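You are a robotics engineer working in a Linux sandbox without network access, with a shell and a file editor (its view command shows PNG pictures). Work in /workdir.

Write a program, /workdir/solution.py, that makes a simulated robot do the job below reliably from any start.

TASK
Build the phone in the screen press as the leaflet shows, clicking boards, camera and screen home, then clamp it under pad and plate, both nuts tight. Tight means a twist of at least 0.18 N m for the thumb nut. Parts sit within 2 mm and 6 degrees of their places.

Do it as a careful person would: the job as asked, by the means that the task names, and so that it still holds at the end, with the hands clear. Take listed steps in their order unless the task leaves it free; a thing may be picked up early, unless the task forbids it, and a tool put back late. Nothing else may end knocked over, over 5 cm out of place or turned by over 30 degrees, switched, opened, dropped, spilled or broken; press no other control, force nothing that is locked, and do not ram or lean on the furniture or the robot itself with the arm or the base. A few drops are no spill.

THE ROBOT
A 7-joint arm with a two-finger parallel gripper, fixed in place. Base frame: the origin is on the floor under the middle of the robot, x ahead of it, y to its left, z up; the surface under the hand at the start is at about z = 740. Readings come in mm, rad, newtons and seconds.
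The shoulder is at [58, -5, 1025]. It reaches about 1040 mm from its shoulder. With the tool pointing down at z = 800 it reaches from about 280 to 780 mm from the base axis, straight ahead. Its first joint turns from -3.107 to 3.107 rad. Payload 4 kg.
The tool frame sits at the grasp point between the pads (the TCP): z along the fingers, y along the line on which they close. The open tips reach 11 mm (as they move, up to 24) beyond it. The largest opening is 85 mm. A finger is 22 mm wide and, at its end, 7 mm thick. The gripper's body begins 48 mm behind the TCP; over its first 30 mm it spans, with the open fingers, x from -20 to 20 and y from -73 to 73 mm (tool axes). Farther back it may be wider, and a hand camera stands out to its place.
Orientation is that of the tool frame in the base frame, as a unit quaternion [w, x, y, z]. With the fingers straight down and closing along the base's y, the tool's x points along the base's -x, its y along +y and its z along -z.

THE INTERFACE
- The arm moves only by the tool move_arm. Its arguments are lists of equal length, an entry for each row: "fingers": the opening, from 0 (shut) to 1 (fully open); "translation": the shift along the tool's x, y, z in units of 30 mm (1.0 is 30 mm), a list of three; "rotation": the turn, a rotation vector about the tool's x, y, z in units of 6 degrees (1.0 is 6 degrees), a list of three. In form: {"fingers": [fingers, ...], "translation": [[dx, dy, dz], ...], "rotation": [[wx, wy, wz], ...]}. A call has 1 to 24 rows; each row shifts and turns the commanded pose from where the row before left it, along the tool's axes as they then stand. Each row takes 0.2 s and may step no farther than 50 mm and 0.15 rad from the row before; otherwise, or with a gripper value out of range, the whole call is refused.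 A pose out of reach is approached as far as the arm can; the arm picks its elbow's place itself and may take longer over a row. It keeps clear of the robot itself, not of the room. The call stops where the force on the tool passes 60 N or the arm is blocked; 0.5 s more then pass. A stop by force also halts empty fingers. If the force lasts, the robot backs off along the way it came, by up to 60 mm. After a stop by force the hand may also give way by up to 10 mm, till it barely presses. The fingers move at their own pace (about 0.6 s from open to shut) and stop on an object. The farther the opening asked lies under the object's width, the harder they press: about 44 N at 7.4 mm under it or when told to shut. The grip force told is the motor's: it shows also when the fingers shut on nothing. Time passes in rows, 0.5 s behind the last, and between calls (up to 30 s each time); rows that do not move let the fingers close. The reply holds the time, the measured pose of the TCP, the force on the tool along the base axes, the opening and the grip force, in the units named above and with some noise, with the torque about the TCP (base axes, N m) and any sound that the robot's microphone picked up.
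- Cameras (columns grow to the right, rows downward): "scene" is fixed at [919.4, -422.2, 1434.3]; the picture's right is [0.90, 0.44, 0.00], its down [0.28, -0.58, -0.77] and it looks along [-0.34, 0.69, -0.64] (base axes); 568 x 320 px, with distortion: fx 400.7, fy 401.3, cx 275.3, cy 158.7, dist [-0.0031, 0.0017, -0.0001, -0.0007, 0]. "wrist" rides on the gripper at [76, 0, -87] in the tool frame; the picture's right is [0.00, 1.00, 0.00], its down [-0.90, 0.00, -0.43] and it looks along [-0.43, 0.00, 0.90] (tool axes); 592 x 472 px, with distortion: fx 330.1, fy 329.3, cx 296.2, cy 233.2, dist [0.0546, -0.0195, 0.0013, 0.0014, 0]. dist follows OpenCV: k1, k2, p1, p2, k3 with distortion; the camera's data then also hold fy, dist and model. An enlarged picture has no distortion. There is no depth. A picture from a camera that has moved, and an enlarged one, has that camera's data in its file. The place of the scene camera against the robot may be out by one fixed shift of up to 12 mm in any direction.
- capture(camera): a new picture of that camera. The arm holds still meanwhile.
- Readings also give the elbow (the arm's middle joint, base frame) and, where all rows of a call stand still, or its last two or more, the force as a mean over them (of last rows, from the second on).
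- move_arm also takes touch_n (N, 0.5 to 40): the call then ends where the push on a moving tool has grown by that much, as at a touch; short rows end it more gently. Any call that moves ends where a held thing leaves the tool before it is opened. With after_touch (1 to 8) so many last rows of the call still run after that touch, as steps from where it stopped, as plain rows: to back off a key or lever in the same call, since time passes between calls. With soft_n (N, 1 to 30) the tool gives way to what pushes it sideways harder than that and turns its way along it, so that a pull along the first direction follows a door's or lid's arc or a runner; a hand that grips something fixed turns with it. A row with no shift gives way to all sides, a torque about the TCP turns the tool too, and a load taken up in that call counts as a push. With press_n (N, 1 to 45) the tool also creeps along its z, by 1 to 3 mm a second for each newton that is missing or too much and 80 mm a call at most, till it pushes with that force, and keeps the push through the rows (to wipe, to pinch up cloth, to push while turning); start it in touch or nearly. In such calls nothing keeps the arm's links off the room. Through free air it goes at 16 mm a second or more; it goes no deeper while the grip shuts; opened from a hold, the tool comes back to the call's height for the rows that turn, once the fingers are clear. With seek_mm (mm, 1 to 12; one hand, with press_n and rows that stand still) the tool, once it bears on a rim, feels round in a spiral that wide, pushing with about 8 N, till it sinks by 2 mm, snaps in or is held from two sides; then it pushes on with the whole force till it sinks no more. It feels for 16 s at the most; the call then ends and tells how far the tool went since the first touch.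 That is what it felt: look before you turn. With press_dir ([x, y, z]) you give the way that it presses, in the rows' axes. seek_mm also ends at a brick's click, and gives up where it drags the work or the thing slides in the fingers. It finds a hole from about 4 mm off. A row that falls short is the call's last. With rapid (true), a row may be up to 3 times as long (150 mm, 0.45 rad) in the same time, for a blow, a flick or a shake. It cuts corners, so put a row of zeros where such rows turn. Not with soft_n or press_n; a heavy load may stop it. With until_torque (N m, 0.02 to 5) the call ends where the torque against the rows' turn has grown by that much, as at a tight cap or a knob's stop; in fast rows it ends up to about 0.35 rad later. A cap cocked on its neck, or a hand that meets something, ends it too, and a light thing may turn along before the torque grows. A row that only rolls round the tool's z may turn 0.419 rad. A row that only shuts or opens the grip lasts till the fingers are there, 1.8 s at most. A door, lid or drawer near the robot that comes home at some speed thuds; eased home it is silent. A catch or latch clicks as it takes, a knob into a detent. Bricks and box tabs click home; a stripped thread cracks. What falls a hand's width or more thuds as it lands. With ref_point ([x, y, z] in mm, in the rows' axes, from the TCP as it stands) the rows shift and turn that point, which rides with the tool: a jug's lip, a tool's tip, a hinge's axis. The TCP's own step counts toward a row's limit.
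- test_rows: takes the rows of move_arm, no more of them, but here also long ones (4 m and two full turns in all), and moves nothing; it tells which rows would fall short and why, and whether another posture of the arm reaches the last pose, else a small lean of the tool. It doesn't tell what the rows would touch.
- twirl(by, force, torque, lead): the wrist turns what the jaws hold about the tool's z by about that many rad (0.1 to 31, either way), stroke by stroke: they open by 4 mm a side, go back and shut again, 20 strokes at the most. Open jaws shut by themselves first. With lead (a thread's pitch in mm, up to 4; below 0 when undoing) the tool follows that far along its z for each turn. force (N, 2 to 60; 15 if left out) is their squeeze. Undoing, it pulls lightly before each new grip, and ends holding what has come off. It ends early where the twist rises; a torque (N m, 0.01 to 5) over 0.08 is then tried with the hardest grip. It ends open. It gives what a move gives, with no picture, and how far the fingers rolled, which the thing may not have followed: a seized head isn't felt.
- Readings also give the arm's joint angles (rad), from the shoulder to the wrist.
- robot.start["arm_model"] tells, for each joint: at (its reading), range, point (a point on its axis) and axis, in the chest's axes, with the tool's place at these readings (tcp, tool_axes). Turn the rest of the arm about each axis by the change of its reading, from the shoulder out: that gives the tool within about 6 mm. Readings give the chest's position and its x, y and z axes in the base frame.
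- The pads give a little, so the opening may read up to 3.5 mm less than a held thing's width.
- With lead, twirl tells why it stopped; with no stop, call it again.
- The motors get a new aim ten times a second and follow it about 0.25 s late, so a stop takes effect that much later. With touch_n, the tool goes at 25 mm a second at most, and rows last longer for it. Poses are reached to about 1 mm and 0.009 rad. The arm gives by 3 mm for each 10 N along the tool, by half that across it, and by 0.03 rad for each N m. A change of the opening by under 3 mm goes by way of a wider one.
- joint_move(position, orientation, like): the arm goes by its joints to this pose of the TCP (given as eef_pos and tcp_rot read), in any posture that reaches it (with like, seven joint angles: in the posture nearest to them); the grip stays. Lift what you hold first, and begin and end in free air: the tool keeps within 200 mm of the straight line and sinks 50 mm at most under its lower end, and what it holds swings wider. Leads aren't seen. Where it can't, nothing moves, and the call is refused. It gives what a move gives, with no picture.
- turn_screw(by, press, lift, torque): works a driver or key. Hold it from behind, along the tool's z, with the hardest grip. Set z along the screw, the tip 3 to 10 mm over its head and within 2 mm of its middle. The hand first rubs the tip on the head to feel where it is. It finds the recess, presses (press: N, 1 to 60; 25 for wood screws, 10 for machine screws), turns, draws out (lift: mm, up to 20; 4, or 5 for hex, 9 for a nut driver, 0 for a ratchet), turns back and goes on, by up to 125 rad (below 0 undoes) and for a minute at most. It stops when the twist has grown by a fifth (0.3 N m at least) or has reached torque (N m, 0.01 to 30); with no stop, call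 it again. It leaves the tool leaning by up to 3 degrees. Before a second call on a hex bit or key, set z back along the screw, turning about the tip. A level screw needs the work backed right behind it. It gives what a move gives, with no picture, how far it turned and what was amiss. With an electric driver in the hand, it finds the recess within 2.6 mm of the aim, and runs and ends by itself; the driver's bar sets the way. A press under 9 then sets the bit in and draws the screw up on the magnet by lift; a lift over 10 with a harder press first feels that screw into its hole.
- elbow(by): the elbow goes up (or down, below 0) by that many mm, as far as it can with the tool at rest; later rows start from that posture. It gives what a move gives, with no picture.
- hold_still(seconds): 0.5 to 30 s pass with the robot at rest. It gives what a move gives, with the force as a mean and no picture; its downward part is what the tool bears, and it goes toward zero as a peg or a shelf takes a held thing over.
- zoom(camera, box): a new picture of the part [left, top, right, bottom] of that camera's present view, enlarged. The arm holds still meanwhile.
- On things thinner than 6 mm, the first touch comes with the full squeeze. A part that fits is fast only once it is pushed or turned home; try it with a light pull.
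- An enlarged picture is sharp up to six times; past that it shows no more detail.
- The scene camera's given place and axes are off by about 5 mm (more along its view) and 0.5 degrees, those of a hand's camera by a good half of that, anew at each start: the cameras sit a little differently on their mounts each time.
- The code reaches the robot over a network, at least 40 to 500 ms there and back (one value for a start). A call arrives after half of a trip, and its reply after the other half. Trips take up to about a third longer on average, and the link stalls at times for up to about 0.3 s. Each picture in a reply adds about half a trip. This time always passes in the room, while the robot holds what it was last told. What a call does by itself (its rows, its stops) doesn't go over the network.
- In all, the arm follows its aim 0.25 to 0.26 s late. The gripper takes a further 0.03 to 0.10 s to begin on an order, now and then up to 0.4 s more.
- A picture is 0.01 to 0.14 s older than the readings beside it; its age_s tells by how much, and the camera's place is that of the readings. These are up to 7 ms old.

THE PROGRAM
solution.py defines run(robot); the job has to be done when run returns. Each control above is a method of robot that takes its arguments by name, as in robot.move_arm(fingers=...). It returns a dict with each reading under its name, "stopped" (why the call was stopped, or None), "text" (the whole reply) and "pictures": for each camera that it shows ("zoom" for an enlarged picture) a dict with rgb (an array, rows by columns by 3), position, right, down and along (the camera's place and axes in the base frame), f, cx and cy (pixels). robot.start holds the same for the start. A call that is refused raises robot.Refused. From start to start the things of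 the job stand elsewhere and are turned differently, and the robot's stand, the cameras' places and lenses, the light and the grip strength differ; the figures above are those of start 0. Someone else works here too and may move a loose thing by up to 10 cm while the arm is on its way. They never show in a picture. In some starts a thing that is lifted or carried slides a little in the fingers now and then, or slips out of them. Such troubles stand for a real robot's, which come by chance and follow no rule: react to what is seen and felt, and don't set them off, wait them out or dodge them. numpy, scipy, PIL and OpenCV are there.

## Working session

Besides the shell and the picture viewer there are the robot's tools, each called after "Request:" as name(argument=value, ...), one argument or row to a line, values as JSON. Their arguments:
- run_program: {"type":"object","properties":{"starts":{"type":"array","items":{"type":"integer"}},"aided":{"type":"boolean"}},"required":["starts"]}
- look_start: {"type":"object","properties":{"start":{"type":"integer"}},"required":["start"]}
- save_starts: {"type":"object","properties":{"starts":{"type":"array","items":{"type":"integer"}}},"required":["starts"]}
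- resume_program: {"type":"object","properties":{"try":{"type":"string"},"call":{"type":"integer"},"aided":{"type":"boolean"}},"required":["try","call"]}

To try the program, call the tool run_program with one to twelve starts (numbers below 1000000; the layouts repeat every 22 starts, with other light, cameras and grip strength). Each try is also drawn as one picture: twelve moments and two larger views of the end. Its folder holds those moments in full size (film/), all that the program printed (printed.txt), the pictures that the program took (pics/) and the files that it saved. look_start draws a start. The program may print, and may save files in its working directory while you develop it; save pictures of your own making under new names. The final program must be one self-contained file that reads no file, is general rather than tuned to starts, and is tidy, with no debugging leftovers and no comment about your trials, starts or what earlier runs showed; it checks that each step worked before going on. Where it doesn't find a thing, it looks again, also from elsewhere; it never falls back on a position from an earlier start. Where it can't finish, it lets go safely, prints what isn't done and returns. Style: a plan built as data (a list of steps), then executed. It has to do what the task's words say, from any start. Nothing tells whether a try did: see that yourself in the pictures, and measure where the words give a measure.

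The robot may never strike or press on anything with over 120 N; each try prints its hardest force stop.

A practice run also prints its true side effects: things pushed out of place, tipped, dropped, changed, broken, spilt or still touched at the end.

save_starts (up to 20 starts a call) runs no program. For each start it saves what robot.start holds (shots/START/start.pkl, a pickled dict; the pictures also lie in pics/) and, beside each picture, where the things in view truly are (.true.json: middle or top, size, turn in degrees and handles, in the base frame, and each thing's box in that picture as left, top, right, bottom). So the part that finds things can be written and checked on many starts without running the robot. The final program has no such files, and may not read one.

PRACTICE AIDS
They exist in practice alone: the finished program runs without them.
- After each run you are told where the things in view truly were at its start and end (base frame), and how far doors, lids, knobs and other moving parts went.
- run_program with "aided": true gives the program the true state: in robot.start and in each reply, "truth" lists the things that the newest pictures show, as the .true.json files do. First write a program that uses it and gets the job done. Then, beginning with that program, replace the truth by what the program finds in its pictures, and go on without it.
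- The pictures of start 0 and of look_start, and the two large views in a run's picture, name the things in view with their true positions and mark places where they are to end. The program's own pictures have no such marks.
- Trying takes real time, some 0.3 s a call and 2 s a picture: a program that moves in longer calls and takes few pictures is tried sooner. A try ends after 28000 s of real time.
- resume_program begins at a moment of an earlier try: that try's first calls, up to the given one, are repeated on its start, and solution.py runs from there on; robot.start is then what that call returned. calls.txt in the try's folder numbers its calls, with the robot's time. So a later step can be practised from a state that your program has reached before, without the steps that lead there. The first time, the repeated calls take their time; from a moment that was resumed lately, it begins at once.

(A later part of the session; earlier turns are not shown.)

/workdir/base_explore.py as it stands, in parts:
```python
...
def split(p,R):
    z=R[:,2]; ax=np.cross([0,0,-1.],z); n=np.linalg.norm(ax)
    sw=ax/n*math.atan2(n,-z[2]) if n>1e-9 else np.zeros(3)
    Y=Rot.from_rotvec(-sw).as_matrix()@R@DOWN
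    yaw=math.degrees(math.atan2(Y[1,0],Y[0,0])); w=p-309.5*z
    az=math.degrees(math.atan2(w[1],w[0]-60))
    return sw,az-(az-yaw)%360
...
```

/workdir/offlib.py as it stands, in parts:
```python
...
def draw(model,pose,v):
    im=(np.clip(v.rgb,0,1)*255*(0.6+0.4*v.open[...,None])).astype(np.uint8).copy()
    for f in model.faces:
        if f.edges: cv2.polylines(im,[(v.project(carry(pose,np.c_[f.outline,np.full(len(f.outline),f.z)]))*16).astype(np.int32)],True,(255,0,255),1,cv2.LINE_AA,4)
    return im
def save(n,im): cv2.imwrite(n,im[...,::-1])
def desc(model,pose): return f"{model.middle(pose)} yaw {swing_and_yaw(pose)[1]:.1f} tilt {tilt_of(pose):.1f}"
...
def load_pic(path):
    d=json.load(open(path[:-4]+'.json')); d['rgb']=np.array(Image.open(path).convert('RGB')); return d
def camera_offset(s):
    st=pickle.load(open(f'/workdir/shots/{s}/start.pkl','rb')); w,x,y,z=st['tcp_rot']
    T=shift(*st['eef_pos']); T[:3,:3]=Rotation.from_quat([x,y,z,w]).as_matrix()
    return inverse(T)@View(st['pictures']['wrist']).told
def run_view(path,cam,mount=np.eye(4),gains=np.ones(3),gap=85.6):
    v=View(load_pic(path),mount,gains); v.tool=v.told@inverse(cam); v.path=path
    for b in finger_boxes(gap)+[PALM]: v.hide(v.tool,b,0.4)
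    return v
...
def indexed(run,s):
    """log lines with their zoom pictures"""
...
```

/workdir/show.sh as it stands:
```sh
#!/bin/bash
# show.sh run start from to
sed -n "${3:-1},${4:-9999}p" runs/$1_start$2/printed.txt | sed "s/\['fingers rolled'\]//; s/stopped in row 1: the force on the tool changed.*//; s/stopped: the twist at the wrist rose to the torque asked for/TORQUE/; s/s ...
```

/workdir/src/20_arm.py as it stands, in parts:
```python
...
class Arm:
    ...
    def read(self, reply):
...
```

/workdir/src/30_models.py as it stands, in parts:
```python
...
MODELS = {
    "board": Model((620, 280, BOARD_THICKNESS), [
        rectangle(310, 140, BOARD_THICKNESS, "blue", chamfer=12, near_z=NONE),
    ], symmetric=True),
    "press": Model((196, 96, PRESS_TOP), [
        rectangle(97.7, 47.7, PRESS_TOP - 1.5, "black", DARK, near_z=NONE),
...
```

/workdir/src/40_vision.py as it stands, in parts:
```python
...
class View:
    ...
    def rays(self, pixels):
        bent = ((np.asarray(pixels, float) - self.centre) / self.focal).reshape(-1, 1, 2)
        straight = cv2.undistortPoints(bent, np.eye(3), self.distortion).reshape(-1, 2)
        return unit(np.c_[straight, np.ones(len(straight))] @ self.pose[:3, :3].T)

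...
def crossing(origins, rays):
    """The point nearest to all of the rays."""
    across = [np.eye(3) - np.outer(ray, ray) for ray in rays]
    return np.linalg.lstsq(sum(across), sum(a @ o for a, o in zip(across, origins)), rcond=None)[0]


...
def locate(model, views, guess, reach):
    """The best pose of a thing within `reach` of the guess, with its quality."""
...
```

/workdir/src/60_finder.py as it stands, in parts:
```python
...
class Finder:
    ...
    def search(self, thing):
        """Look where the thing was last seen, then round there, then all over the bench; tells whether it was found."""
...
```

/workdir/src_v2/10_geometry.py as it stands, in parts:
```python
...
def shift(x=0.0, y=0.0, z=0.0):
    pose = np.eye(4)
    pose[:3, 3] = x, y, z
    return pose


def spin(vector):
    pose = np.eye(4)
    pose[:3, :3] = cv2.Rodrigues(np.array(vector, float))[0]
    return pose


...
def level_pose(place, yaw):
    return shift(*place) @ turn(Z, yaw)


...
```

```bash
cd /workdir && cat src/30_models.py; sed -n 78,125p src/40_vision.py
```

```text
# -------------------------------------------------------------------- models

BRIGHT, DARK = 1, -1


@dataclass
class Face:
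    """A flat, convex patch of a thing, as seen from above."""
    outline: np.ndarray
    z: float
    colour: str = None
    contrast: int = 0
    near_z: float = None
    edges: bool = True


def rectangle(xs, ys, z, colour=None, contrast=0, chamfer=0.0, **options):
    """near_z is the height of the edge that shows on the sides facing the camera (nan: none)."""
    (x0, x1), (y0, y1) = (span if isinstance(span, tuple) else (-span, span) for span in (xs, ys))
    c = chamfer
    outline = [(x0 + c, y0), (x1 - c, y0), (x1, y0 + c), (x1, y1 - c),
               (x1 - c, y1), (x0 + c, y1), (x0, y1 - c), (x0, y0 + c)]
    return Face(np.array(outline if c else outline[::2], float), z, colour, contrast, **options)


def disc(x, y, radius, z, colour=None, contrast=0, **options):
    count = int(np.clip(4 * round(radius), 4, 28))
    angles = 2 * np.pi * (np.arange(count) + 0.5) / count
    ring = radius / math.cos(math.pi / count) * np.c_[np.cos(angles), np.sin(angles)]
    return Face(ring + (x, y), z, colour, contrast, **options)


def depth_inside(outline, points):
    sides = np.roll(outline, -1, axis=0) - outline
    inward = unit(np.c_[-sides[:, 1], sides[:, 0]])
    return ((points[:, None, :2] - outline) * inward).sum(axis=2).min(axis=1)


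class Model:
    """The size of a thing, with sample points on its edges and colours."""

    def __init__(self, size, faces, symmetric=False, stands_on=None):
        self.size = np.array(size, float)
        self.faces = faces
        self.symmetric = symmetric
        self.radius = math.hypot(*size[:2]) / 2
        self.edges = self.sample_edges()
        self.colours = self.sample_colours(stands_on)

    def sample_edges(self):
        rows = []
        pitch = max(2.0, self.radius / 14)
        for face in self.faces:
            breadth = np.ptp(face.outline, axis=0).min()
            near_z = face.z if face.near_z is None else face.near_z
            for start, end in zip(face.outline, np.roll(face.outline, -1, axis=0)):
                length = np.linalg.norm(end - start)
                tangent = (end - start) / length
                slanted_corner = len(face.outline) == 8 and 0.1 < abs(tangent[0]) < 0.9 and breadth > 20
                if not face.edges or slanted_corner or length < 1.2 < np.ptp(face.outline, axis=0).max() / 4:
                    continue
                count = max(1, round(length / pitch))
                for u in (np.arange(count) + 0.5) / count:
                    rows.append((*(start + u * (end - start)), face.z, *tangent, 0, tangent[1], -tangent[0], 0,
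                                 length / count, face.contrast, breadth, near_z))
        rows = np.array(rows)
        return dict(point=rows[:, 0:3], tangent=rows[:, 3:6], normal=rows[:, 6:9], length=rows[:, 9],
                    contrast=rows[:, 10], breadth=rows[:, 11], near_z=rows[:, 12])

    def edges_seen_from(self, eye, window):
        """The edges that show from there and are coarse enough for a search window that wide."""
        edges = dict(self.edges)
        sight = unit(eye - edges["point"])
        facing = (sight * edges["normal"]).sum(axis=1) > 0.03
        edges["point"] = np.c_[edges["point"][:, :2], np.where(facing, edges["near_z"], edges["point"][:, 2])]
        use = (~np.isnan(edges["point"][:, 2]) & (sight[:, 2] > 0.25)
               & ((edges["breadth"] > 1.2 * window) | (edges["length"] > 2 * edges["breadth"])))
        return {key: value[use] for key, value in edges.items()}

    def sample_colours(self, stands_on):
        """Groups of (colour, whether it is wanted there, points); the last group lies just outside."""
        half = self.size[:2] / 2
        step = max(0.7, self.radius / 60)
        grid = corners(spaced(-half[0], half[0], step), spaced(-half[1], half[1], step), [0])
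        names = np.full(len(grid), "", object)
        inset = min(1.2, self.radius / 14)
        for face in self.faces:
            depth = depth_inside(face.outline, grid)
            names[depth > -inset] = ""
            names[depth > inset] = face.colour or ""
            grid[depth > inset, 2] = face.z
        dice = np.random.default_rng(0)
        groups = [(name, True, dice.permutation(grid[names == name])[:24]) for name in sorted(set(names) - {""})]
        around = half + 3 + self.radius / 30
        ring = corners(spaced(-around[0], around[0], around[0] / 3), spaced(-around[1], around[1], around[1] / 2.5),
                       [self.size[2] / 2])
        ring = ring[np.isclose(abs(ring[:, :2]), around).any(axis=1)]
        body = self.faces[0].colour
        if stands_on:
            return groups + [(stands_on, True, ring)]
        return groups + ([(body, False, ring)] if body else [])

    def top(self, pose):
        """The box that stands for the thing in a relief."""
        if tilt_of(pose) < 30:
            return pose @ shift(z=self.size[2]), self.size[:2] / 2
        frame = shift(*self.middle(pose)) @ turn(Z, heading_of(pose[:3, 2]))
        points = carry(inverse(frame) @ pose, self.hull())
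        return frame @ shift(z=points[:, 2].max()), abs(points[:, :2]).max(axis=0)

    def tops(self, pose):
        return [self.top(pose)]

    def middle(self, pose):
        return carry(pose, (0, 0, self.size[2] / 2))

    def hull(self, step=10.0):
        x, y, z = self.size
        return box_skin(((-x / 2, x / 2), (-y / 2, y / 2), (0, z)), step)


def top_box(frame, xs, ys, z):
    return frame @ shift(np.mean(xs), np.mean(ys), z), (np.ptp(xs) / 2, np.ptp(ys) / 2)


class Housing(Model):
    """A tray, parted into bays by ribs."""

    def tops(self, pose):
        if tilt_of(pose) > 30:
            return [self.top(pose)]
        return ([top_box(pose, (-64, 64), (-30, 30), FLOOR)] + [top_box(pose, *rib, RIB_TOP) for rib in RIBS]
                + [top_box(pose, *wall, RIM_TOP) for wall in WALLS])


def circle(radius, z, count):
    angles = np.linspace(0, 2 * np.pi, count, endpoint=False)
    return np.c_[radius * np.cos(angles), radius * np.sin(angles), np.full(count, z)]


class Nut(Model):
    """A knurled head on a collar; it may lie any way up."""

    DRUMS = ((13.2, 6.0, 16.0), (8.0, 0.0, 6.0))
    RIMS = ((13.0, 15.8, 36), (13.0, 6.2, 36), (7.9, 0.1, 24), (3.3, 16.0, 16), (3.3, 0.0, 16))

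    def __init__(self):
        super().__init__((26.4, 26.4, 16), [disc(0, 0, 13, 16, "gold")], symmetric=True)

    def drums(self):
        return [np.vstack([circle(radius, z, 20) for z in ends]) for radius, *ends in self.DRUMS]

    def hull(self, step=None):
        return np.vstack(self.drums())

    def edges_seen_from(self, eye, window):
        points = np.vstack([circle(*rim) for rim in self.RIMS])
        tangents = unit(np.cross(Z, points))
        for radius, low, high in self.DRUMS:
            for side in (1, -1):
                flank = side * radius * unit(np.cross(Z, eye))
                points = np.vstack([points, flank + np.outer(spaced(low + 1.5, high - 1.5, 2), Z)])
        tangents = np.vstack([tangents, np.tile(Z, (len(points) - len(tangents), 1))])
        sight = unit(eye - points)
        path = points[:, None] + np.arange(1.0, 30)[:, None] * sight[:, None]
        hidden = np.any([(np.hypot(path[..., 0], path[..., 1]) < radius - 0.3) & (path[..., 2] > low)
                         & (path[..., 2] < high) for radius, low, high in self.DRUMS], axis=(0, 2))
        normals = np.cross(tangents, sight)
        use = ~hidden & (np.linalg.norm(normals, axis=1) > 0.45)
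        return dict(point=points[use], tangent=tangents[use], normal=unit(normals[use]),
                    length=np.full(use.sum(), 1.5), contrast=np.zeros(use.sum()))


NONE = math.nan
BOARD_THICKNESS = 6.0
PRESS_TOP = 20.0
BRACKET_TOP = 24.0
STUD_X, STUD_TOP = 82.0, 54.0
FLOOR, RIB_TOP, RIM_TOP = 2.0, 4.3, 5.3
PART_HEIGHT = 5.0
LEAFLET = (420.0, 306.0)

BRACKETS = [(tuple(sorted((sx * xs[0], sx * xs[1]))), tuple(sorted((sy * ys[0], sy * ys[1]))))
            for sx in (1, -1) for sy in (1, -1) for xs, ys in (((43.8, 69.8), (30.1, 35.8)), ((64.1, 69.8), (9.8, 35.8)))]

WALLS = [((-64, 64), (-30, -28)), ((-64, 64), (28, 30)), ((-64, -60), (-30, 30)), ((60, 64), (-30, 30))]
RIBS = [((-39.6, -38.8), (-27, 27)), ((22.7, 23.5), (-27, 27)), ((41.8, 42.6), (13.5, 27)),
        ((-59, -40.5), (13.55, 14.35)), ((-59, -40.5), (-10.6, -9.8)), ((24.5, 59), (12.05, 12.85))]

# The blocks that the job board has for its parts: middle, half size and height.
BLOCKS = {
    "screen": ((-205, 2), (60, 26), 5),
    "plate": ((0, -90), (93, 22), 7),
    "main board": ((-160, -90), (15.5, 17.5), 7),
    "battery": ((-245, -90), (28, 25.5), 7),
    "charging board": ((140, -95), (7.7, 9), 7),
    "camera": ((190, -95), (6, 5), 7),
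    "card reader": ((240, -95), (6.4, 5), 7),
    "speaker": ((165, -40), (7.7, 6), 7),
    "motor": ((215, -40), (7.7, 4.2), 7),
}


MODELS = {
    "board": Model((620, 280, BOARD_THICKNESS), [
        rectangle(310, 140, BOARD_THICKNESS, "blue", chamfer=12, near_z=NONE),
    ], symmetric=True),
    "press": Model((196, 96, PRESS_TOP), [
        rectangle(97.7, 47.7, PRESS_TOP - 1.5, "black", DARK, near_z=NONE),
        *[rectangle(xs, ys, BRACKET_TOP - 0.4, "lime", BRIGHT) for xs, ys in BRACKETS],
    ], symmetric=True, stands_on="blue"),
    "housing": Housing((128, 60, RIM_TOP), [
        rectangle(64, 30, RIM_TOP, None, chamfer=6),
        rectangle(60, 28, FLOOR, "pale", edges=False),
        rectangle((-56.25, -43.25), (17.0, 25.2), FLOOR, "peach"),
        rectangle((-56.25, -43.25), (-5.45, 9.15), FLOOR, "lilac"),
        rectangle((-56.25, -43.25), (-24.95, -13.95), FLOOR, None, DARK),
        rectangle((45.9, 56.9), (15.7, 25.1), FLOOR, "pink"),
        rectangle((30.05, 53.75), (-21.2, 4.8), FLOOR, "mint"),
        *[rectangle(*rib, RIB_TOP, None, DARK, near_z=FLOOR) for rib in RIBS],
    ]),
    "main board": Model((35, 39, PART_HEIGHT), [
        rectangle(17.5, 19.5, 2.8, "green", near_z=NONE),
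        rectangle((-17, -12), (8, 18.5), 5, "pale", BRIGHT),
        rectangle((-7.0, -1.1), (8.9, 14.9), 3.8, "black", DARK, near_z=2.8),
        rectangle((3, 16.5), (5, 18.5), 5, "black", DARK, near_z=2.8),
        rectangle((-16.3, 2.7), (-18.2, -1.2), 5, "pale", BRIGHT),
        rectangle((6.1, 16.3), (-18.2, -7.2), 5, "pale", BRIGHT),
    ]),
    "card reader": Model((16.8, 13.8, PART_HEIGHT), [
        rectangle(8.3, 6.8, 4.9, "pale", BRIGHT),
        *[rectangle((x - 1, x + 1), 3.9, 5, "straw", DARK) for x in (-4.5, 0, 4.5)],
    ], symmetric=True),
    "camera": Model((16.2, 13.8, PART_HEIGHT), [
        rectangle(8.1, 6.9, 4.2, "red"),
        disc(0, 0, 5.6, 5, "black", DARK, near_z=4.2),
        disc(0, 0, 2.55, 5),
    ], symmetric=True),
    "charging board": Model((19.3, 22, PART_HEIGHT), [
        rectangle(9.65, 11, 2.8, "navy"),
        rectangle((-9.5, -1.8), 4.3, 4.6, "pale", BRIGHT, chamfer=1.2, near_z=NONE),
        rectangle((5.4, 8.7), 9.5, 5, "black", DARK, near_z=2.8),
    ]),
    "motor": Model((19.3, 12.3, PART_HEIGHT), [
        rectangle(9.6, 6.1, 4.9, "orange"),
        rectangle(4.9, 5.05, 5, "orange"),
    ], symmetric=True),
    "speaker": Model((19.3, 16.2, PART_HEIGHT), [
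        rectangle(9.65, 8.1, 4.9, "black", DARK, near_z=NONE),
        rectangle(6.8, 5.4, 5, None, edges=False),
        *[disc(2.06 * i, 2.38 * j, 0.65, 5, None, BRIGHT) for i in range(-3, 4) for j in range(-2, 3)],
    ], symmetric=True),
    "battery": Model((60, 55, PART_HEIGHT), [
        rectangle(30, 27.5, 5, "black", near_z=NONE),
        rectangle((-25, 16), (-20, 20), 5, None, edges=False),
        rectangle((21.3, 30), 27.5, 5, "yellow", BRIGHT),
        rectangle((24, 28.8), 8.25, 5, None, DARK),
    ]),
    "screen": Model((128, 60, 4.8), [
        rectangle(64, 30, 4.4, "black", DARK, chamfer=6, near_z=NONE),
        disc(51.5, 20.5, 2.7, 4.6, "navy", BRIGHT),
        rectangle((56.6, 58.8), 8, 4.6, None, BRIGHT),
        Face(np.array([(61, -10.5), (43.5, -28), (61, -28)]), 4.6, "red", BRIGHT),
    ]),
    "pad": Model((118, 52, 8), [rectangle(59, 26, 8, "yellow", near_z=NONE)], symmetric=True),
    "plate": Model((190, 48, 8), [
        rectangle(95, 24, 8, "pale"),
        disc(-STUD_X, 0, 4.1, 8, None, DARK), disc(STUD_X, 0, 4.1, 8, None, DARK),
    ], symmetric=True),
    "nut": Nut(),
}


    def read(self, image, points):
        pixels = self.project(points).astype(np.float32)
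        values = cv2.remap(image, pixels.reshape(len(pixels), -1, 2), None, cv2.INTER_LINEAR)
        return values.reshape(pixels.shape[:-1] + image.shape[2:])

    def colour(self, name):
        if name not in self.maps:
            self.maps[name] = likeness(self.hsv, name).astype(np.float32)
        return self.maps[name]

    def hide(self, pose, box, margin=0.8):
        """Blank out a box that stands between the camera and the work."""
        points = carry(pose, corners(*((low - margin, high + margin) for low, high in box)))
        outline = cv2.convexHull(np.clip(self.project(points), -9e3, 9e3).round().astype(np.int32))
        cv2.fillConvexPoly(self.open, outline, 0.0)

    def without(self, things):
        """The same picture with those things blanked out."""
        other = copy.copy(self)
        other.open = self.open.copy()
        for thing in things:
            x, y, z = thing.model.size
            other.hide(thing.pose, ((-x / 2, x / 2), (-y / 2, y / 2), (z / 2, z)), 0.3)
        return other


def crossing(origins, rays):
    """The point nearest to all of the rays."""
    across = [np.eye(3) - np.outer(ray, ray) for ray in rays]
    return np.linalg.lstsq(sum(across), sum(a @ o for a, o in zip(across, origins)), rcond=None)[0]


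def blend(agreements):
    return np.exp(np.mean([np.log(0.12 + 0.88 * value) for value in agreements], axis=0))


def colour_match(model, pose, view):
    """How well the picture has the model's colours where they belong."""
    if isinstance(model, Nut):
        return float(view.read(view.colour("brass"), carry(pose, circle(8, 11, 16))).mean())
    agreements = []
    for name, wanted, points in model.colours:
        points = carry(pose, points)
        shown = view.read(view.open, points) > 0.9
        if shown.sum() > 2:
            share = view.read(view.colour(name), points)[shown].mean()
            agreements.append(share if wanted else 1 - share)
    return float(blend(agreements)) if agreements else 0.5
```

```bash
cd /workdir && cat offlib.py t_look.py t_show.py dev_tail.py; ./sum.sh 022
```

```text
import glob,pickle
src=''.join(open(f).read() for f in sorted(glob.glob('/workdir/src/[1-9]*.py')))
exec(compile(src,'src','exec'))
np.set_printoptions(precision=2,suppress=True,linewidth=170)
NAMES={'phone housing':'housing','card reader':'card reader','loudspeaker':'speaker','vibration motor':'motor','phone battery':'battery','foam pad':'pad','pressure plate':'plate','main board':'main board','charging board':'charging board','selfie camera':'camera','new screen':'screen','thumb nut':'nut','screen press':'press','blue job board':'board'}
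def note(*a): print(*a)
def mkview(o,mount=np.eye(4),gains=np.ones(3)):
    v=View(list(o['pictures'].values())[0],mount,gains)
    for b in finger_boxes(o['gap'])+[PALM]: v.hide(o['tool'],b,1.5)
    return v
def draw(model,pose,v):
    im=(np.clip(v.rgb,0,1)*255*(0.6+0.4*v.open[...,None])).astype(np.uint8).copy()
    for f in model.faces:
        if f.edges: cv2.polylines(im,[(v.project(carry(pose,np.c_[f.outline,np.full(len(f.outline),f.z)]))*16).astype(np.int32)],True,(255,0,255),1,cv2.LINE_AA,4)
    return im
def save(n,im): cv2.imwrite(n,im[...,::-1])
def desc(model,pose): return f"{model.middle(pose)} yaw {swing_and_yaw(pose)[1]:.1f} tilt {tilt_of(pose):.1f}"
def edge_report(model,items,window=1.3,prior=1.0,minn=6):
    """items: (pose, view). per model edge: offset along the normal and height, for far and near sides"""
    E=model.edges; acc={}
    for pose,v in items:
        t=trace_edges(model,pose,v,window)
        if not t: continue
        n=t['plane']@pose[:3,:3]
        for k,i in enumerate(t['index']):
            f=model.faces[int(E['face'][i])]
            nn=E['normal'][i]
            key=(int(E['face'][i]),(float(round(nn[0],1))+0,float(round(nn[1],1))+0) if len(f.outline)<=8 and len(f.outline)!=8 or f.outline.shape[0]==8 and max(abs(nn))>.99 else 'r',bool(t['facing'][k]))
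            acc.setdefault(key,[]).append((n[k]@nn,n[k][2],t['miss'][k],t['weight'][k],E['point'][i]@nn))
    for key in sorted(acc,key=str):
        a=np.array(acc[key])
        if a[:,3].sum()<minn: continue
        st=robust_step(a[:,:2],a[:,2],a[:,3],0.25,np.array([.1,1/prior**2]),np.zeros(2))
        r=a[:,2]+a[:,:2]@st
        slope=a[:,1]/a[:,0]
        print(f"face {key[0]:2d} n {str(key[1]):12s} {'near' if key[2] else 'far ':4s} at {np.median(a[:,4]):7.2f} out {st[0]:5.2f} dz {st[1]:5.2f} n {a[:,3].sum():5.0f} mad {np.median(abs(r)):.2f} slope {slope.min():.2f}..{slope.max():.2f}")
def views005():
    L=pickle.load(open('runs/005_start0/log.pkl','rb')); c=np.load('corr0.npy'); out=[]
    for o in L:
        p,R=o['tool']; T=shift(*p); T[:3,:3]=R; o['tool']=T; o['gap']=85.6
        out.append(mkview(o,shift(*c[:3])@spin(c[3:])))
    return out

def load010(s):
    L,truth,st=pickle.load(open(f'runs/010_start{s}/log.pkl','rb'))
    gains=white_balance([mkview(o) for o in L if o['tag']=='screen press'])
    vs=[mkview(o,gains=gains) for o in L if o['tag']=='screen press']
    t=[t for t in truth if t['name']=='screen press'][0]
    pose,mount=calibrate(MODELS['press'],shift(t['centre'][0],t['centre'][1],746)@turn(Z,-45),vs)
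    return L,truth,st,pose,mount,gains
def load017(s):
    L,truth,st=pickle.load(open(f'runs/017_start{s}/log.pkl','rb'))
    gains=white_balance([mkview(o) for o in L])
    return [mkview(o,gains=gains) for o in L],truth,st

import json,os
from PIL import Image
def load_pic(path):
    d=json.load(open(path[:-4]+'.json')); d['rgb']=np.array(Image.open(path).convert('RGB')); return d
def camera_offset(s):
    st=pickle.load(open(f'/workdir/shots/{s}/start.pkl','rb')); w,x,y,z=st['tcp_rot']
    T=shift(*st['eef_pos']); T[:3,:3]=Rotation.from_quat([x,y,z,w]).as_matrix()
    return inverse(T)@View(st['pictures']['wrist']).told
def run_view(path,cam,mount=np.eye(4),gains=np.ones(3),gap=85.6):
    v=View(load_pic(path),mount,gains); v.tool=v.told@inverse(cam); v.path=path
    for b in finger_boxes(gap)+[PALM]: v.hide(v.tool,b,0.4)
    return v
def truth_pose(t,model):
    return level_pose(np.array(t['centre'])-Z*model.size[2]/2,t['yaw'])
def first_phase(run,s):
    """calibration views, press z, and (name, pair of paths) for the first looks"""
    d=f'/workdir/runs/{run}_start{s}'; cam=camera_offset(s)
    L=open(d+'/printed.txt').read().split('== seat')[0].split('\n')
    zs=sorted(glob.glob(d+'/pics/*_zoom.png'),key=lambda p:int(os.path.basename(p).split('_')[0]))
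    ws=sorted(glob.glob(d+'/pics/*_wrist.png'),key=lambda p:int(os.path.basename(p).split('_')[0]))
    gains=white_balance([View(load_pic(p)) for p in ws[-7:]])
    P=[l for l in L if l.startswith('press [')]; f=lambda l:[float(x) for x in re.findall(r'-?\d+\.\d*',l)]
    p0=f(P[0]); p1=f(P[1])
    looks=[re.match(r'  look (.*) q ',l)[1] for l in L if l.startswith('  look')]
    return dict(cam=cam,gains=gains,calib=zs[:6],press0=level_pose((p0[0],p0[1],p1[2]),p0[3]),line=P[1],
                looks=[(n,zs[6+2*k:8+2*k]) for k,n in enumerate(looks)],truth=pickle.load(open(f'/workdir/runs/017_start{s}/log.pkl','rb'))[1])
RUNS=[('018',4),('018',0),('018',2)]+[('019',s) for s in (1,2,3,5,6,7,8,9)]+[('020',s) for s in (0,3,4,6,7,8)]
def look_cases():
    """(run,start,name,paths,cam,mount,gains,truth item, all truth)"""
    if os.path.exists('/workdir/cases.pkl'): return pickle.load(open('/workdir/cases.pkl','rb'))
    out=[]
    for run,s in RUNS:
        d=first_phase(run,s); views=[run_view(p,d['cam'],np.eye(4),d['gains']) for p in d['calib']]
        pose,mount=calibrate(MODELS['press'],d['press0'],views)
        for name,paths in d['looks']:
            vs=[run_view(p,d['cam'],mount,d['gains']) for p in paths]
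            c=crossing([v.eye for v in vs],[v.rays(np.array(v.raw.shape[1::-1])/2)[0] for v in vs])
            T=[t for t in d['truth'] if NAMES.get(t['name'])==name.rstrip(' 12')]
            if not T: continue
            t=min(T,key=lambda t:np.linalg.norm(c-t['centre']))
            if np.linalg.norm((c-t['centre'])[:2])<20: out.append((run,s,name.rstrip(' 12'),paths,d['cam'],mount,d['gains'],t,c))
    pickle.dump(out,open('/workdir/cases.pkl','wb')); return out
def indexed(run,s):
    """log lines with their zoom pictures"""
    d=f'/workdir/runs/{run}_start{s}'
    zs=sorted(glob.glob(d+'/pics/*_zoom.png'),key=lambda p:int(os.path.basename(p).split('_')[0]))
    k=6; out=[]; step=None
    for l in open(d+'/printed.txt'):
        if l.startswith('=='): step=l[3:].split(' t=')[0]
        for key,n in (('  look',2),('  pick',1),('   gauge',1),('   base',1),('  review',2),('   nut on stud',2),('  comb',2)):
            if l.startswith(key): out.append((step,l.strip(),zs[k:k+n])); k+=n
    return out,k,len(zs)
_mounts={}
def mount_of(run,s):
    for c in look_cases():
        if c[:2]==(run,s): return c[4:7]
from offlib import *
import sys
if len(sys.argv)>2: exec(sys.argv[2])
names=sys.argv[1].split(',')
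rng=np.random.default_rng(0)
res={}
for run,s,name,paths,cam,mount,gains,t,c in look_cases():
    if names!=['all'] and name not in names or name=='nut': continue
    m=MODELS[name]; vs=[run_view(p,cam,mount,gains) for p in paths]
    zg=760 if name in('pad','plate','housing','screen') or t['centre'][2]<750 else 755
    g=np.array(t['centre'])+np.r_[rng.normal(0,5,2),0]; g[2]=rng.choice([748,753]) if m.radius>16 else 753
    guess=level_pose(g,t['yaw']+rng.normal(0,6))
    pose,q=locate(m,vs,guess,18)
    e=m.middle(pose)-t['centre']; et=tilt_of(pose)-t['tilt']
    res.setdefault(name,[]).append([*e,et,q])
    if np.linalg.norm(e)>2.2 or abs(et)>4 or q<0.45: print('  ',run,s,name,e.round(1),'tilt',round(tilt_of(pose)),t['tilt'],'q',round(q,2))
for n,r in res.items():
    r=np.array(r); print(f"{n:15s}",len(r),'med',np.median(r,axis=0),'mad',np.median(abs(r-np.median(r,axis=0)),axis=0),'qmin',r[:,4].min().round(2))
from offlib import *
import sys
want=[tuple(a.split(':')) for a in sys.argv[1:]]
ims=[]
for run,s,name,paths,cam,mount,gains,t,c in look_cases():
    if (run,str(s),name) in want:
        m=MODELS[name]; vs=[run_view(p,cam,mount,gains) for p in paths]
        pose,q=locate(m,vs,level_pose((*t['centre'][:2],753),t['yaw']),18)
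        tp,tq=fit(m,truth_pose(t,m),vs,2,20,20)
        print(run,s,name,t['centre'],'q',round(q,2),m.middle(pose)-t['centre'],'true-start',round(tq,2),m.middle(tp)-t['centre'],tilt_of(tp))
        ims+=[cv2.resize(draw(m,pose,v),(400,320)) for v in vs]
while len(ims)%4: ims.append(ims[0]*0)
save('v/m1.png',np.vstack([np.hstack(ims[k:k+4]) for k in range(0,len(ims),4)]))


# ---- dev
import traceback
NAMES={'phone housing':'housing','card reader':'card reader','loudspeaker':'speaker','vibration motor':'motor','phone battery':'battery','foam pad':'pad','pressure plate':'plate','main board':'main board','charging board':'charging board','selfie camera':'camera','new screen':'screen','thumb nut':'nut','screen press':'press','blue job board':'board'}
np.set_printoptions(precision=2,suppress=True,linewidth=170)
DEV=dict(truth=[],time=0,calls=0,pics=0)
def note(*a): print(*[round(float(x),2) if isinstance(x,(float,np.floating)) else x for x in a])
def desc(pose): return f"{place_of(pose)} yaw {yaw_of(pose):.1f} tilt {tilt_of(pose):.1f}"
def brief(r):
    keys=('time','eef_pos','tcp_rot','contact_force','wrist_torque','finger_gap','finger_force','joint angles','elbow','chest','mean force','truth','joints allow')
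    return ' | '.join(l for l in r['text'].split('\n') if l and not l.startswith(keys))[:300]
def clock(): return f"t={DEV['time']:.0f} calls={DEV['calls']} pics={DEV['pics']}"
def against_truth(thing,pose):
    T=[t for t in DEV['truth'] if NAMES.get(t['name'])==thing.name.rstrip(' 12')]
    if not T: return f'at {thing.model.middle(pose).round(1)} tilt {tilt_of(pose):.0f}'
    m=thing.model.middle(pose); t=min(T,key=lambda t:np.linalg.norm(m-t['centre']))
    return f"err {(m-t['centre']).round(1)} yaw {0 if 'nut' in thing.name else wrap(yaw_of(pose)-t['yaw'],180 if thing.model.symmetric else 360):.0f} tilt {tilt_of(pose):.0f}/{t['tilt']}"
class Spy:
    def __init__(s,r): s.r=r; s.start=r.start; s.Refused=r.Refused
    def __getattr__(s,n):
        def call(**k):
            o=getattr(s.r,n)(**k); DEV['calls']+=1; DEV['time']=o.get('time',DEV['time'])
            DEV['now']=o.get('truth',[])
            if n in('zoom','capture'): DEV['truth']=o.get('truth',[]); DEV['pics']+=1
            b=brief(o)
            if n=='move_arm' and ('heard' in b or o['stopped'] and 'touch_n' not in k or 'left' in b or 'reach' in b): print('    !',DEV['calls'],b)
            return o
        return call
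_run=run
def run(robot):
    _run(Spy(robot)); print(clock())
## runs/022_start27 The phone is built and clamped. t=1644 calls=1151 pics=172 
  seat (camera)| ring [0.09 0.09 3.48] [-0.6 -0.7  4. ]
 seat (battery)| seat (battery): the battery is not in the fingers
 seat (battery)| pick battery q 0.03 moved [ 0.15 -0.04  0.  ] skew 0.0 slant 2.75 cost 1.5
 seat (battery)| seat (battery): the battery is no longer where it was seen
 seat (battery)| look battery q 0.13 err [  3.7 -62.2  -0.8] yaw 180 tilt 0/0
 seat (battery)| look battery q 0.14 err [  4.  -62.3  -0. ] yaw 180 tilt 1/0
 seat (battery)| comb battery [(0.84, array([419., 637., 745.])), (0.19, array([438., 654., 743.])), (0.19, array([391., 612., 746.])), (0.1, 
   seat (plate)| seat (plate): row 7: the held thing left the tool
## runs/022_start9 The phone is built and clamped. t=2444 calls=1549 pics=233 
 seat (housing)| seat (housing): the main board is not in the fingers
 t (main board)| seat (main board): row 23: the held thing left the tool
 t (main board)| look main board q 0.22 err [ -7.1  10.1 -11.5] yaw -51 tilt 4/41
 t (main board)| look main board q 0.22 err [  8.5  -0.6 -13.4] yaw -26 tilt 1/41
 t (main board)| comb main board [(0.21, array([553., 255., 763.])), (0.21, array([659., 164., 768.])), (0.19, array([648., 171., 748.])), (0.
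 t (main board)| look main board q 0.26 err [-109.6   91.7  -13.3] yaw 64 tilt 4/41
 t (main board)| look main board q 0.23 err [ -6.3   0.5 -11.5] yaw 10 tilt 28/41
 t (main board)| look main board q 0.19 err [-16.5   8.  -27.8] yaw -147 tilt 2/41
 t (main board)| look main board q 0.25 err [ -9.7   5.9 -11.3] yaw -26 tilt 5/41
 t (main board)| comb main board [(0.22, array([661., 163., 768.])), (0.21, array([656., 161., 750.])), (0.21, array([646., 161., 762.])), (0.
 t (main board)| look main board q 0.36 err [-2.6  0.  -3.3] yaw 1 tilt 39/41
 t (main board)| pick main board q 0.19 moved [1.6  0.08 0.  ] skew 0.0 slant 38.96 cost 0.9
 t (main board)| seat (main board): the main board is no longer where it was seen
 t (main board)| seat (main board): the main board is not in the fingers
 seat (battery)| seat (battery): the battery is not in the fingers
  seat (screen)| seat (screen): row 14: the held thing left the tool
  seat (screen)| pick screen q 0.29 moved [-0.19 -0.95  0.  ] skew 0.0 slant 0.0 cost 0.0
  seat (screen)| seat (screen): the screen is not in the fingers
  seat (screen)| look screen q 0.38 err [-4.8 -3.2  1.9] yaw 6 tilt 3/3
  seat (screen)| pick screen q 0.2 moved [-0.03 -1.21 -0.  ] skew 0.0 slant 0.0 cost 0.0
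  seat (screen)| seat (screen): the screen is not in the fingers
  seat (screen)| look screen q 0.41 err [-3.3 -3.5  1.3] yaw 4 tilt 4/3
  seat (screen)| seat (screen): the screen is not in the fingers
```

```bash
cd /workdir && W=150 ./show.sh 022 9 | grep -n -E "^==|screen|closed" | sed -n 1,200p | grep -A45 "seat (screen)" | head -60; ls runs/022_start9 runs/022_start9/pics | head -20
```

```text
193:== seat (screen) t=919 calls=635 pics=152
194:  look screen q 0.75 err [-0.6  0.1 -0.1] yaw 0 tilt 1/0
196:  pick screen q 0.65 moved [-0.19 -0.5  -0.  ] skew 0.0 slant 0.0 cost 0.0
197:   closed 60.0 22.7 [-0.43  0.    0.38] [-0.18 -0.07  0.61]
199:seat (screen): the arm was stopped on its way: stopped in row 14: the held thing left the tool
201:== seat (screen) t=954 calls=658 pics=157
202:  look screen q 0.47 err [-2.1 -1.6  0.6] yaw 2 tilt 2/2
204:  pick screen q 0.29 moved [-0.19 -0.95  0.  ] skew 0.0 slant 0.0 cost 0.0
205:   closed 54.0 1.7 [0.48 0.   1.68] [0.81 0.65 1.76]
206:seat (screen): the screen is not in the fingers
208:== seat (screen) t=990 calls=684 pics=162
209:  look screen q 0.38 err [-4.8 -3.2  1.9] yaw 6 tilt 3/3
211:  pick screen q 0.2 moved [-0.03 -1.21 -0.  ] skew 0.0 slant 0.0 cost 0.0
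212:   closed 53.8 1.9 [0.33 0.   1.99] [0.37 0.34 2.15]
213:seat (screen): the screen is not in the fingers
215:== seat (screen) t=1016 calls=702 pics=167
216:  look screen q 0.41 err [-3.3 -3.5  1.3] yaw 4 tilt 4/3
218:  aside screen to [-190.   84.    6.] yaw -0.0 tilt 0.0
219:  pick screen q 0.39 moved [-0.19 -0.92  0.  ] skew 0.0 slant 4.22 cost 0.9
220:   closed 53.4 0.7 [-0.04  0.    0.44] [0.18 0.49 1.43]
221:seat (screen): the screen is not in the fingers
223:== seat (screen) t=1047 calls=724 pics=172
224:  look screen q 0.49 err [-1.2 -0.6  0.1] yaw 0 tilt 3/3
225:  aside screen to [-190.   84.    6.] yaw -0.0 tilt 0.0
226:  pick screen q 0.69 moved [ 0.8  -0.05  0.  ] skew 0.0 slant 2.53 cost 0.0
227:   closed 60.1 23.3 [-0.46 -0.    0.18] [ 0.07 -0.02  0.09]
228:  look screen q 0.74 err [-0.8  0.1  0.4] yaw -0 tilt 1/0
230:  pick screen q 0.73 moved [-0.21  0.01 -0.  ] skew 0.0 slant 0.0 cost 0.0
231:   closed 60.0 23.1 [-0.06 -0.    0.18] [-0.04  0.07  0.01]
241:   check screen q 0.59 [-0.09  0.6 ]
242:== seat (pad) t=1152 calls=798 pics=182
246:   closed 51.9 23.6 [ 0.44  0.   -0.26] [ 0.14 -0.12 -0.14]
253:== seat (plate) t=1199 calls=833 pics=189
257:   closed 47.9 23.3 [ 0.8  -0.    0.47] [-0.25  0.37  0.39]
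264:== run down (nut 1) t=1252 calls=875 pics=196
269:   closed 26.9 23.1 [-0.05 -0.   -0.36] [ 0.04 -0.03  0.06]
273:   closed 26.4 23.1 [-0.82 -0.   -0.68] [ 0.    0.12 -0.13]
281:== run down (nut 2) t=1483 calls=967 pics=208
285:   closed 24.6 14.4 [-0.3  -0.   -0.18] [ 0.12 -1.3   3.31]
289:   closed 25.4 16.6 [ 0.61 -0.    0.52] [ 0.1  -0.01  0.07]
293:   closed 26.8 24.0 [-0.16 -0.    0.42] [-0.01  0.14  0.1 ]
302:== tighten t=1784 calls=1108 pics=223
runs/022_start9:
calls.txt
film
film.png
pics
printed.txt
solution.py

runs/022_start9/pics:
000_scene.json
000_scene.png
000_wrist.json
000_wrist.png
002_scene.json
002_scene.png
006_wrist.json
006_wrist.png
009_wrist.json
009_wrist.png
012_wrist.json
```

```bash
cd /workdir && cat > t_case.py <<'EOF'
from offlib import *
import sys
def run_setup(run,s):
    d=f'/workdir/runs/{run}_start{s}'
    if not os.path.exists(f'/workdir/shots/{s}/start.pkl'):
        p=load_pic(d+'/pics/000_wrist.png'); s0=pickle.load(open('/workdir/shots/0/start.pkl','rb'))
        cam=None
    else: cam=camera_offset(s)
    txt=open(d+'/printed.txt').read()
    f=lambda l:[float(x) for x in re.findall(r'-?\d+\.\d*(?:e-?\d+)?',l)]
    P=[l for l in txt.split('\n') if l.startswith('press [')]
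    gains=np.array(f(P[0])[-3:]); m=f(P[1])[-6:]
    return cam if cam is not None else camera_offset(0),shift(*m[:3])@spin(np.radians(m[3:])),gains
if __name__=='__main__':
    run,s,pat=sys.argv[1:4]
    cam,mount,gains=run_setup(run,s)
    out,k,n=indexed(run,s); print(k,n)
    ims=[]
    for step,l,paths in out:
        if re.search(pat,step+'|'+l):
            print(step,l,[os.path.basename(p) for p in paths])
            ims+=[cv2.resize(load_pic(p)['rgb'],(444,354)) for p in paths]
    ims=ims[:12]
    while len(ims)%4: ims.append(ims[0]*0)
    save('v/m1.png',np.vstack([np.hstack(ims[k:k+4]) for k in range(0,len(ims),4)]))
EOF
python t_case.py 022 9 'seat \(screen\)\|(look|pick)'
```

```text
225 225
seat (screen) look screen q 0.75 err [-0.6  0.1 -0.1] yaw 0 tilt 1/0 ['691_zoom.png', '694_zoom.png']
seat (screen) pick screen q 0.65 moved [-0.19 -0.5  -0.  ] skew 0.0 slant 0.0 cost 0.0 ['697_zoom.png']
seat (screen) look screen q 0.47 err [-2.1 -1.6  0.6] yaw 2 tilt 2/2 ['715_zoom.png', '717_zoom.png']
seat (screen) pick screen q 0.29 moved [-0.19 -0.95  0.  ] skew 0.0 slant 0.0 cost 0.0 ['720_zoom.png']
seat (screen) look screen q 0.38 err [-4.8 -3.2  1.9] yaw 6 tilt 3/3 ['742_zoom.png', '744_zoom.png']
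seat (screen) pick screen q 0.2 moved [-0.03 -1.21 -0.  ] skew 0.0 slant 0.0 cost 0.0 ['747_zoom.png']
seat (screen) look screen q 0.41 err [-3.3 -3.5  1.3] yaw 4 tilt 4/3 ['760_zoom.png', '762_zoom.png']
seat (screen) pick screen q 0.39 moved [-0.19 -0.92  0.  ] skew 0.0 slant 4.22 cost 0.9 ['766_zoom.png']
seat (screen) look screen q 0.49 err [-1.2 -0.6  0.1] yaw 0 tilt 3/3 ['783_zoom.png', '785_zoom.png']
seat (screen) pick screen q 0.69 moved [ 0.8  -0.05  0.  ] skew 0.0 slant 2.53 cost 0.0 ['788_zoom.png']
seat (screen) look screen q 0.74 err [-0.8  0.1  0.4] yaw -0 tilt 1/0 ['801_zoom.png', '804_zoom.png']
seat (screen) pick screen q 0.73 moved [-0.21  0.01 -0.  ] skew 0.0 slant 0.0 cost 0.0 ['807_zoom.png']
```

View /workdir/v/m1.png

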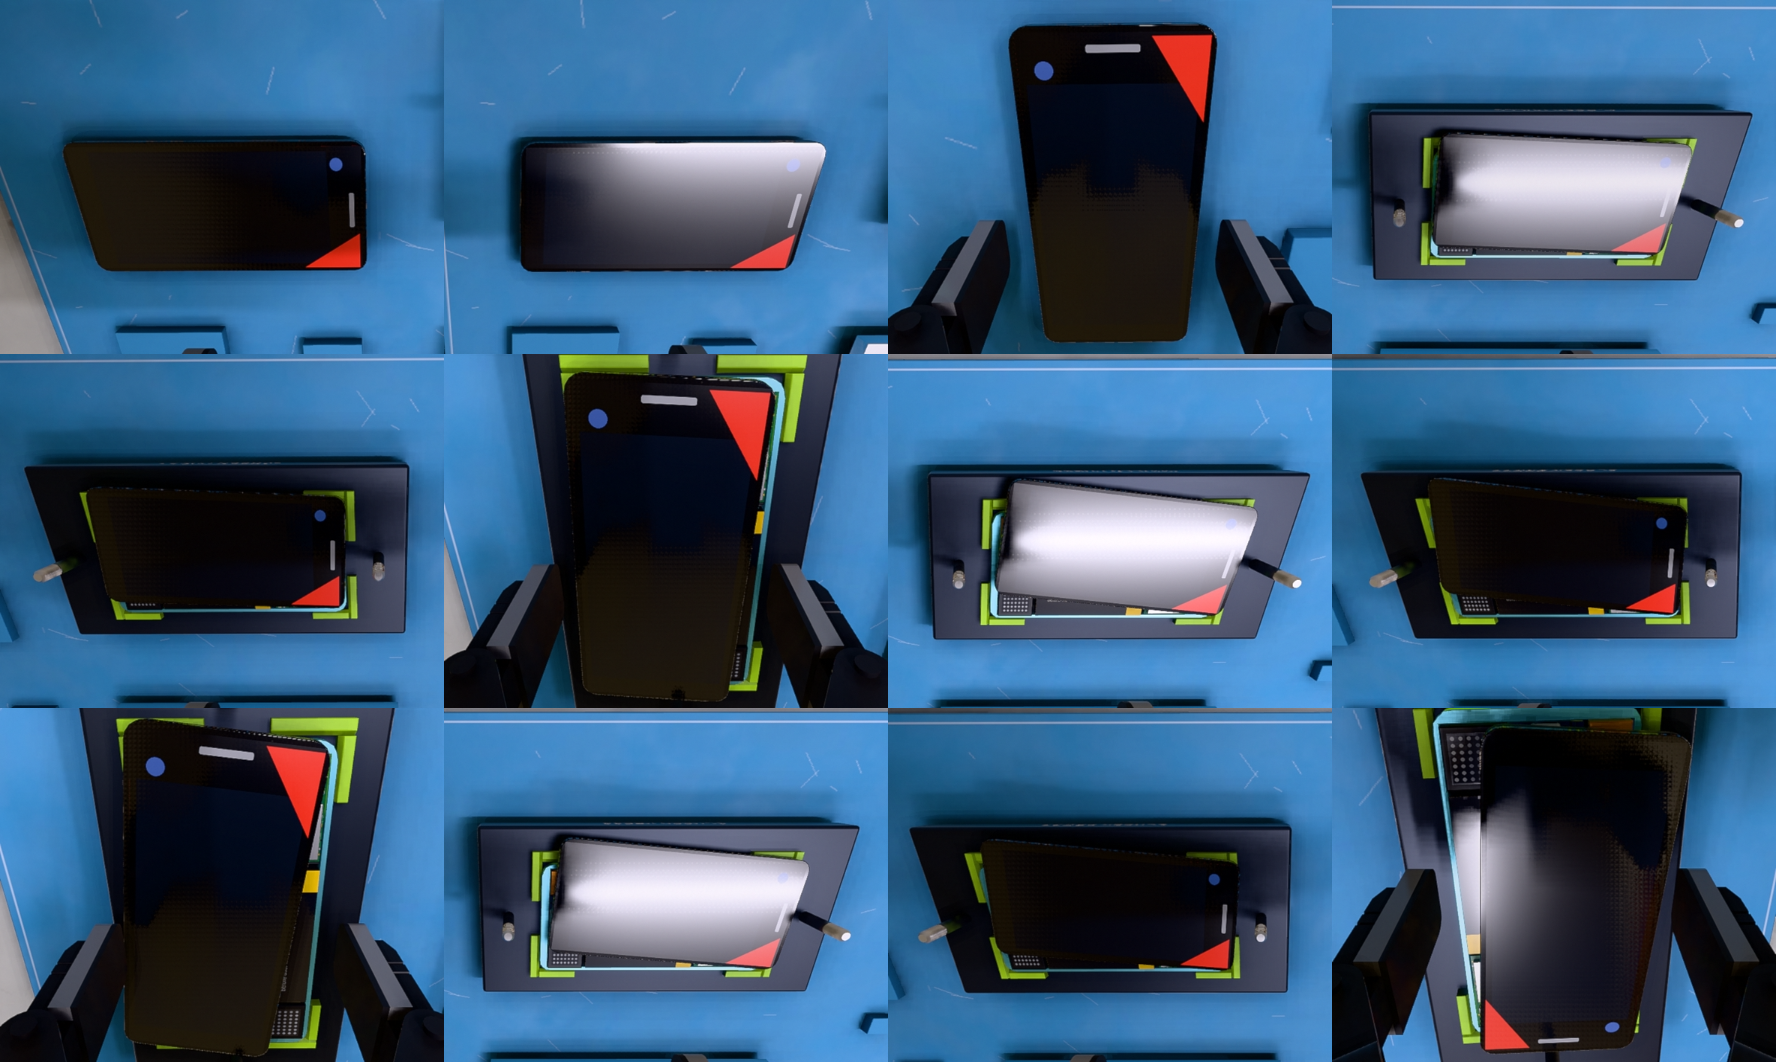

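```bash
cd /workdir && cat > t_loc.py <<'EOF'
from t_case import *
import time
def centre_guess(vs,m,z=None):
    c=crossing([v.eye for v in vs],[v.rays(np.array(v.raw.shape[1::-1])/2)[0] for v in vs]); return c
def cases(run,s,pat,name):
    cam,mount,gains=run_setup(run,s)
    for step,l,paths in indexed(run,s)[0]:
        if re.search(pat,step+'|'+l): yield l,[run_view(p,cam,mount,gains) for p in paths]
if __name__=='__main__':
  ims=[]
  for run,s,pat,name in [('022',9,r'seat \(screen\)\|look','screen'),('022',9,r'seat \(main board\)\|look main','main board')]:
    m=MODELS[name]
    for l,vs in cases(run,s,pat,name):
        c=centre_guess(vs,m); guess=level_pose(c-Z*2.5,-45)
        t=time.time(); pose,q=locate(m,vs,guess,25)
        print(l[:70],'->',desc(m,pose),'q',round(q,2),'t',round(time.time()-t,1))
        if q<0.7: ims.append(cv2.resize(draw(m,pose,vs[0]),(355,283)))
  ims=ims[:15]
  while len(ims)%5: ims.append(ims[0]*0)
  save('v/m1.png',np.vstack([np.hstack(ims[k:k+5]) for k in range(0,len(ims),5)]))
EOF
python t_loc.py
```

```text
look screen q 0.75 err [-0.6  0.1 -0.1] yaw 0 tilt 1/0 -> [439.35 355.07 752.88] yaw -45.0 tilt 0.8 q 0.75 t 0.2
look screen q 0.47 err [-2.1 -1.6  0.6] yaw 2 tilt 2/2 -> [624.47 250.07 774.28] yaw -44.9 tilt 5.6 q 0.19 t 0.4
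look screen q 0.38 err [-4.8 -3.2  1.9] yaw 6 tilt 3/3 -> [624.6  249.42 771.47] yaw -45.0 tilt 12.5 q 0.19 t 0.3
look screen q 0.41 err [-3.3 -3.5  1.3] yaw 4 tilt 4/3 -> [641.97 238.48 773.57] yaw -72.7 tilt 2.2 q 0.1 t 0.4
look screen q 0.49 err [-1.2 -0.6  0.1] yaw 0 tilt 3/3 -> [626.69 247.66 773.84] yaw -44.9 tilt 8.6 q 0.2 t 0.4
look screen q 0.74 err [-0.8  0.1  0.4] yaw -0 tilt 1/0 -> [509.14 402.06 748.37] yaw -45.3 tilt 1.0 q 0.74 t 0.2
look main board q 0.84 err [-0.1  0.4 -0.1] yaw -0 tilt 1/0 -> [696.92 121.44 748.91] yaw 134.8 tilt 0.7 q 0.84 t 0.4
look main board q 0.22 err [ -7.1  10.1 -11.5] yaw -51 tilt 4/41 -> [659.28 174.31 760.44] yaw -45.2 tilt 5.6 q 0.18 t 0.6
look main board q 0.22 err [  8.5  -0.6 -13.4] yaw -26 tilt 1/41 -> [671.55 162.42 765.79] yaw 43.5 tilt 1.3 q 0.22 t 0.6
look main board q 0.26 err [-109.6   91.7  -13.3] yaw 64 tilt 4/41 -> [553.27 254.42 764.92] yaw -47.2 tilt 6.4 q 0.22 t 0.6
look main board q 0.23 err [ -6.3   0.5 -11.5] yaw 10 tilt 28/41 -> [657.63 162.37 770.59] yaw 81.2 tilt 18.0 q 0.19 t 0.6
look main board q 0.19 err [-16.5   8.  -27.8] yaw -147 tilt 2/41 -> [646.84 170.58 752.89] yaw -72.9 tilt 5.0 q 0.18 t 0.7
look main board q 0.25 err [ -9.7   5.9 -11.3] yaw -26 tilt 5/41 -> [656.67 173.49 770.27] yaw -44.9 tilt 5.3 q 0.18 t 0.5
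look main board q 0.36 err [-2.6  0.  -3.3] yaw 1 tilt 39/41 -> [658.18 155.99 770.65] yaw 98.3 tilt 11.2 q 0.22 t 0.6
look main board q 0.57 err [-0.7 -0.1  0.7] yaw 0 tilt 41/41 -> [652.92 166.25 776.1 ] yaw 15.7 tilt 2.1 q 0.17 t 0.5
look main board q 0.8 err [-0.4  0.8  0.3] yaw -0 tilt 1/0 -> [666.61 156.86 769.29] yaw 78.0 tilt 0.7 q 0.8 t 0.3
look main board q 0.8 err [-0.1  0.2 -0.3] yaw -0 tilt 1/0 -> [698.91 120.25 748.72] yaw 133.9 tilt 0.6 q 0.81 t 0.3
```

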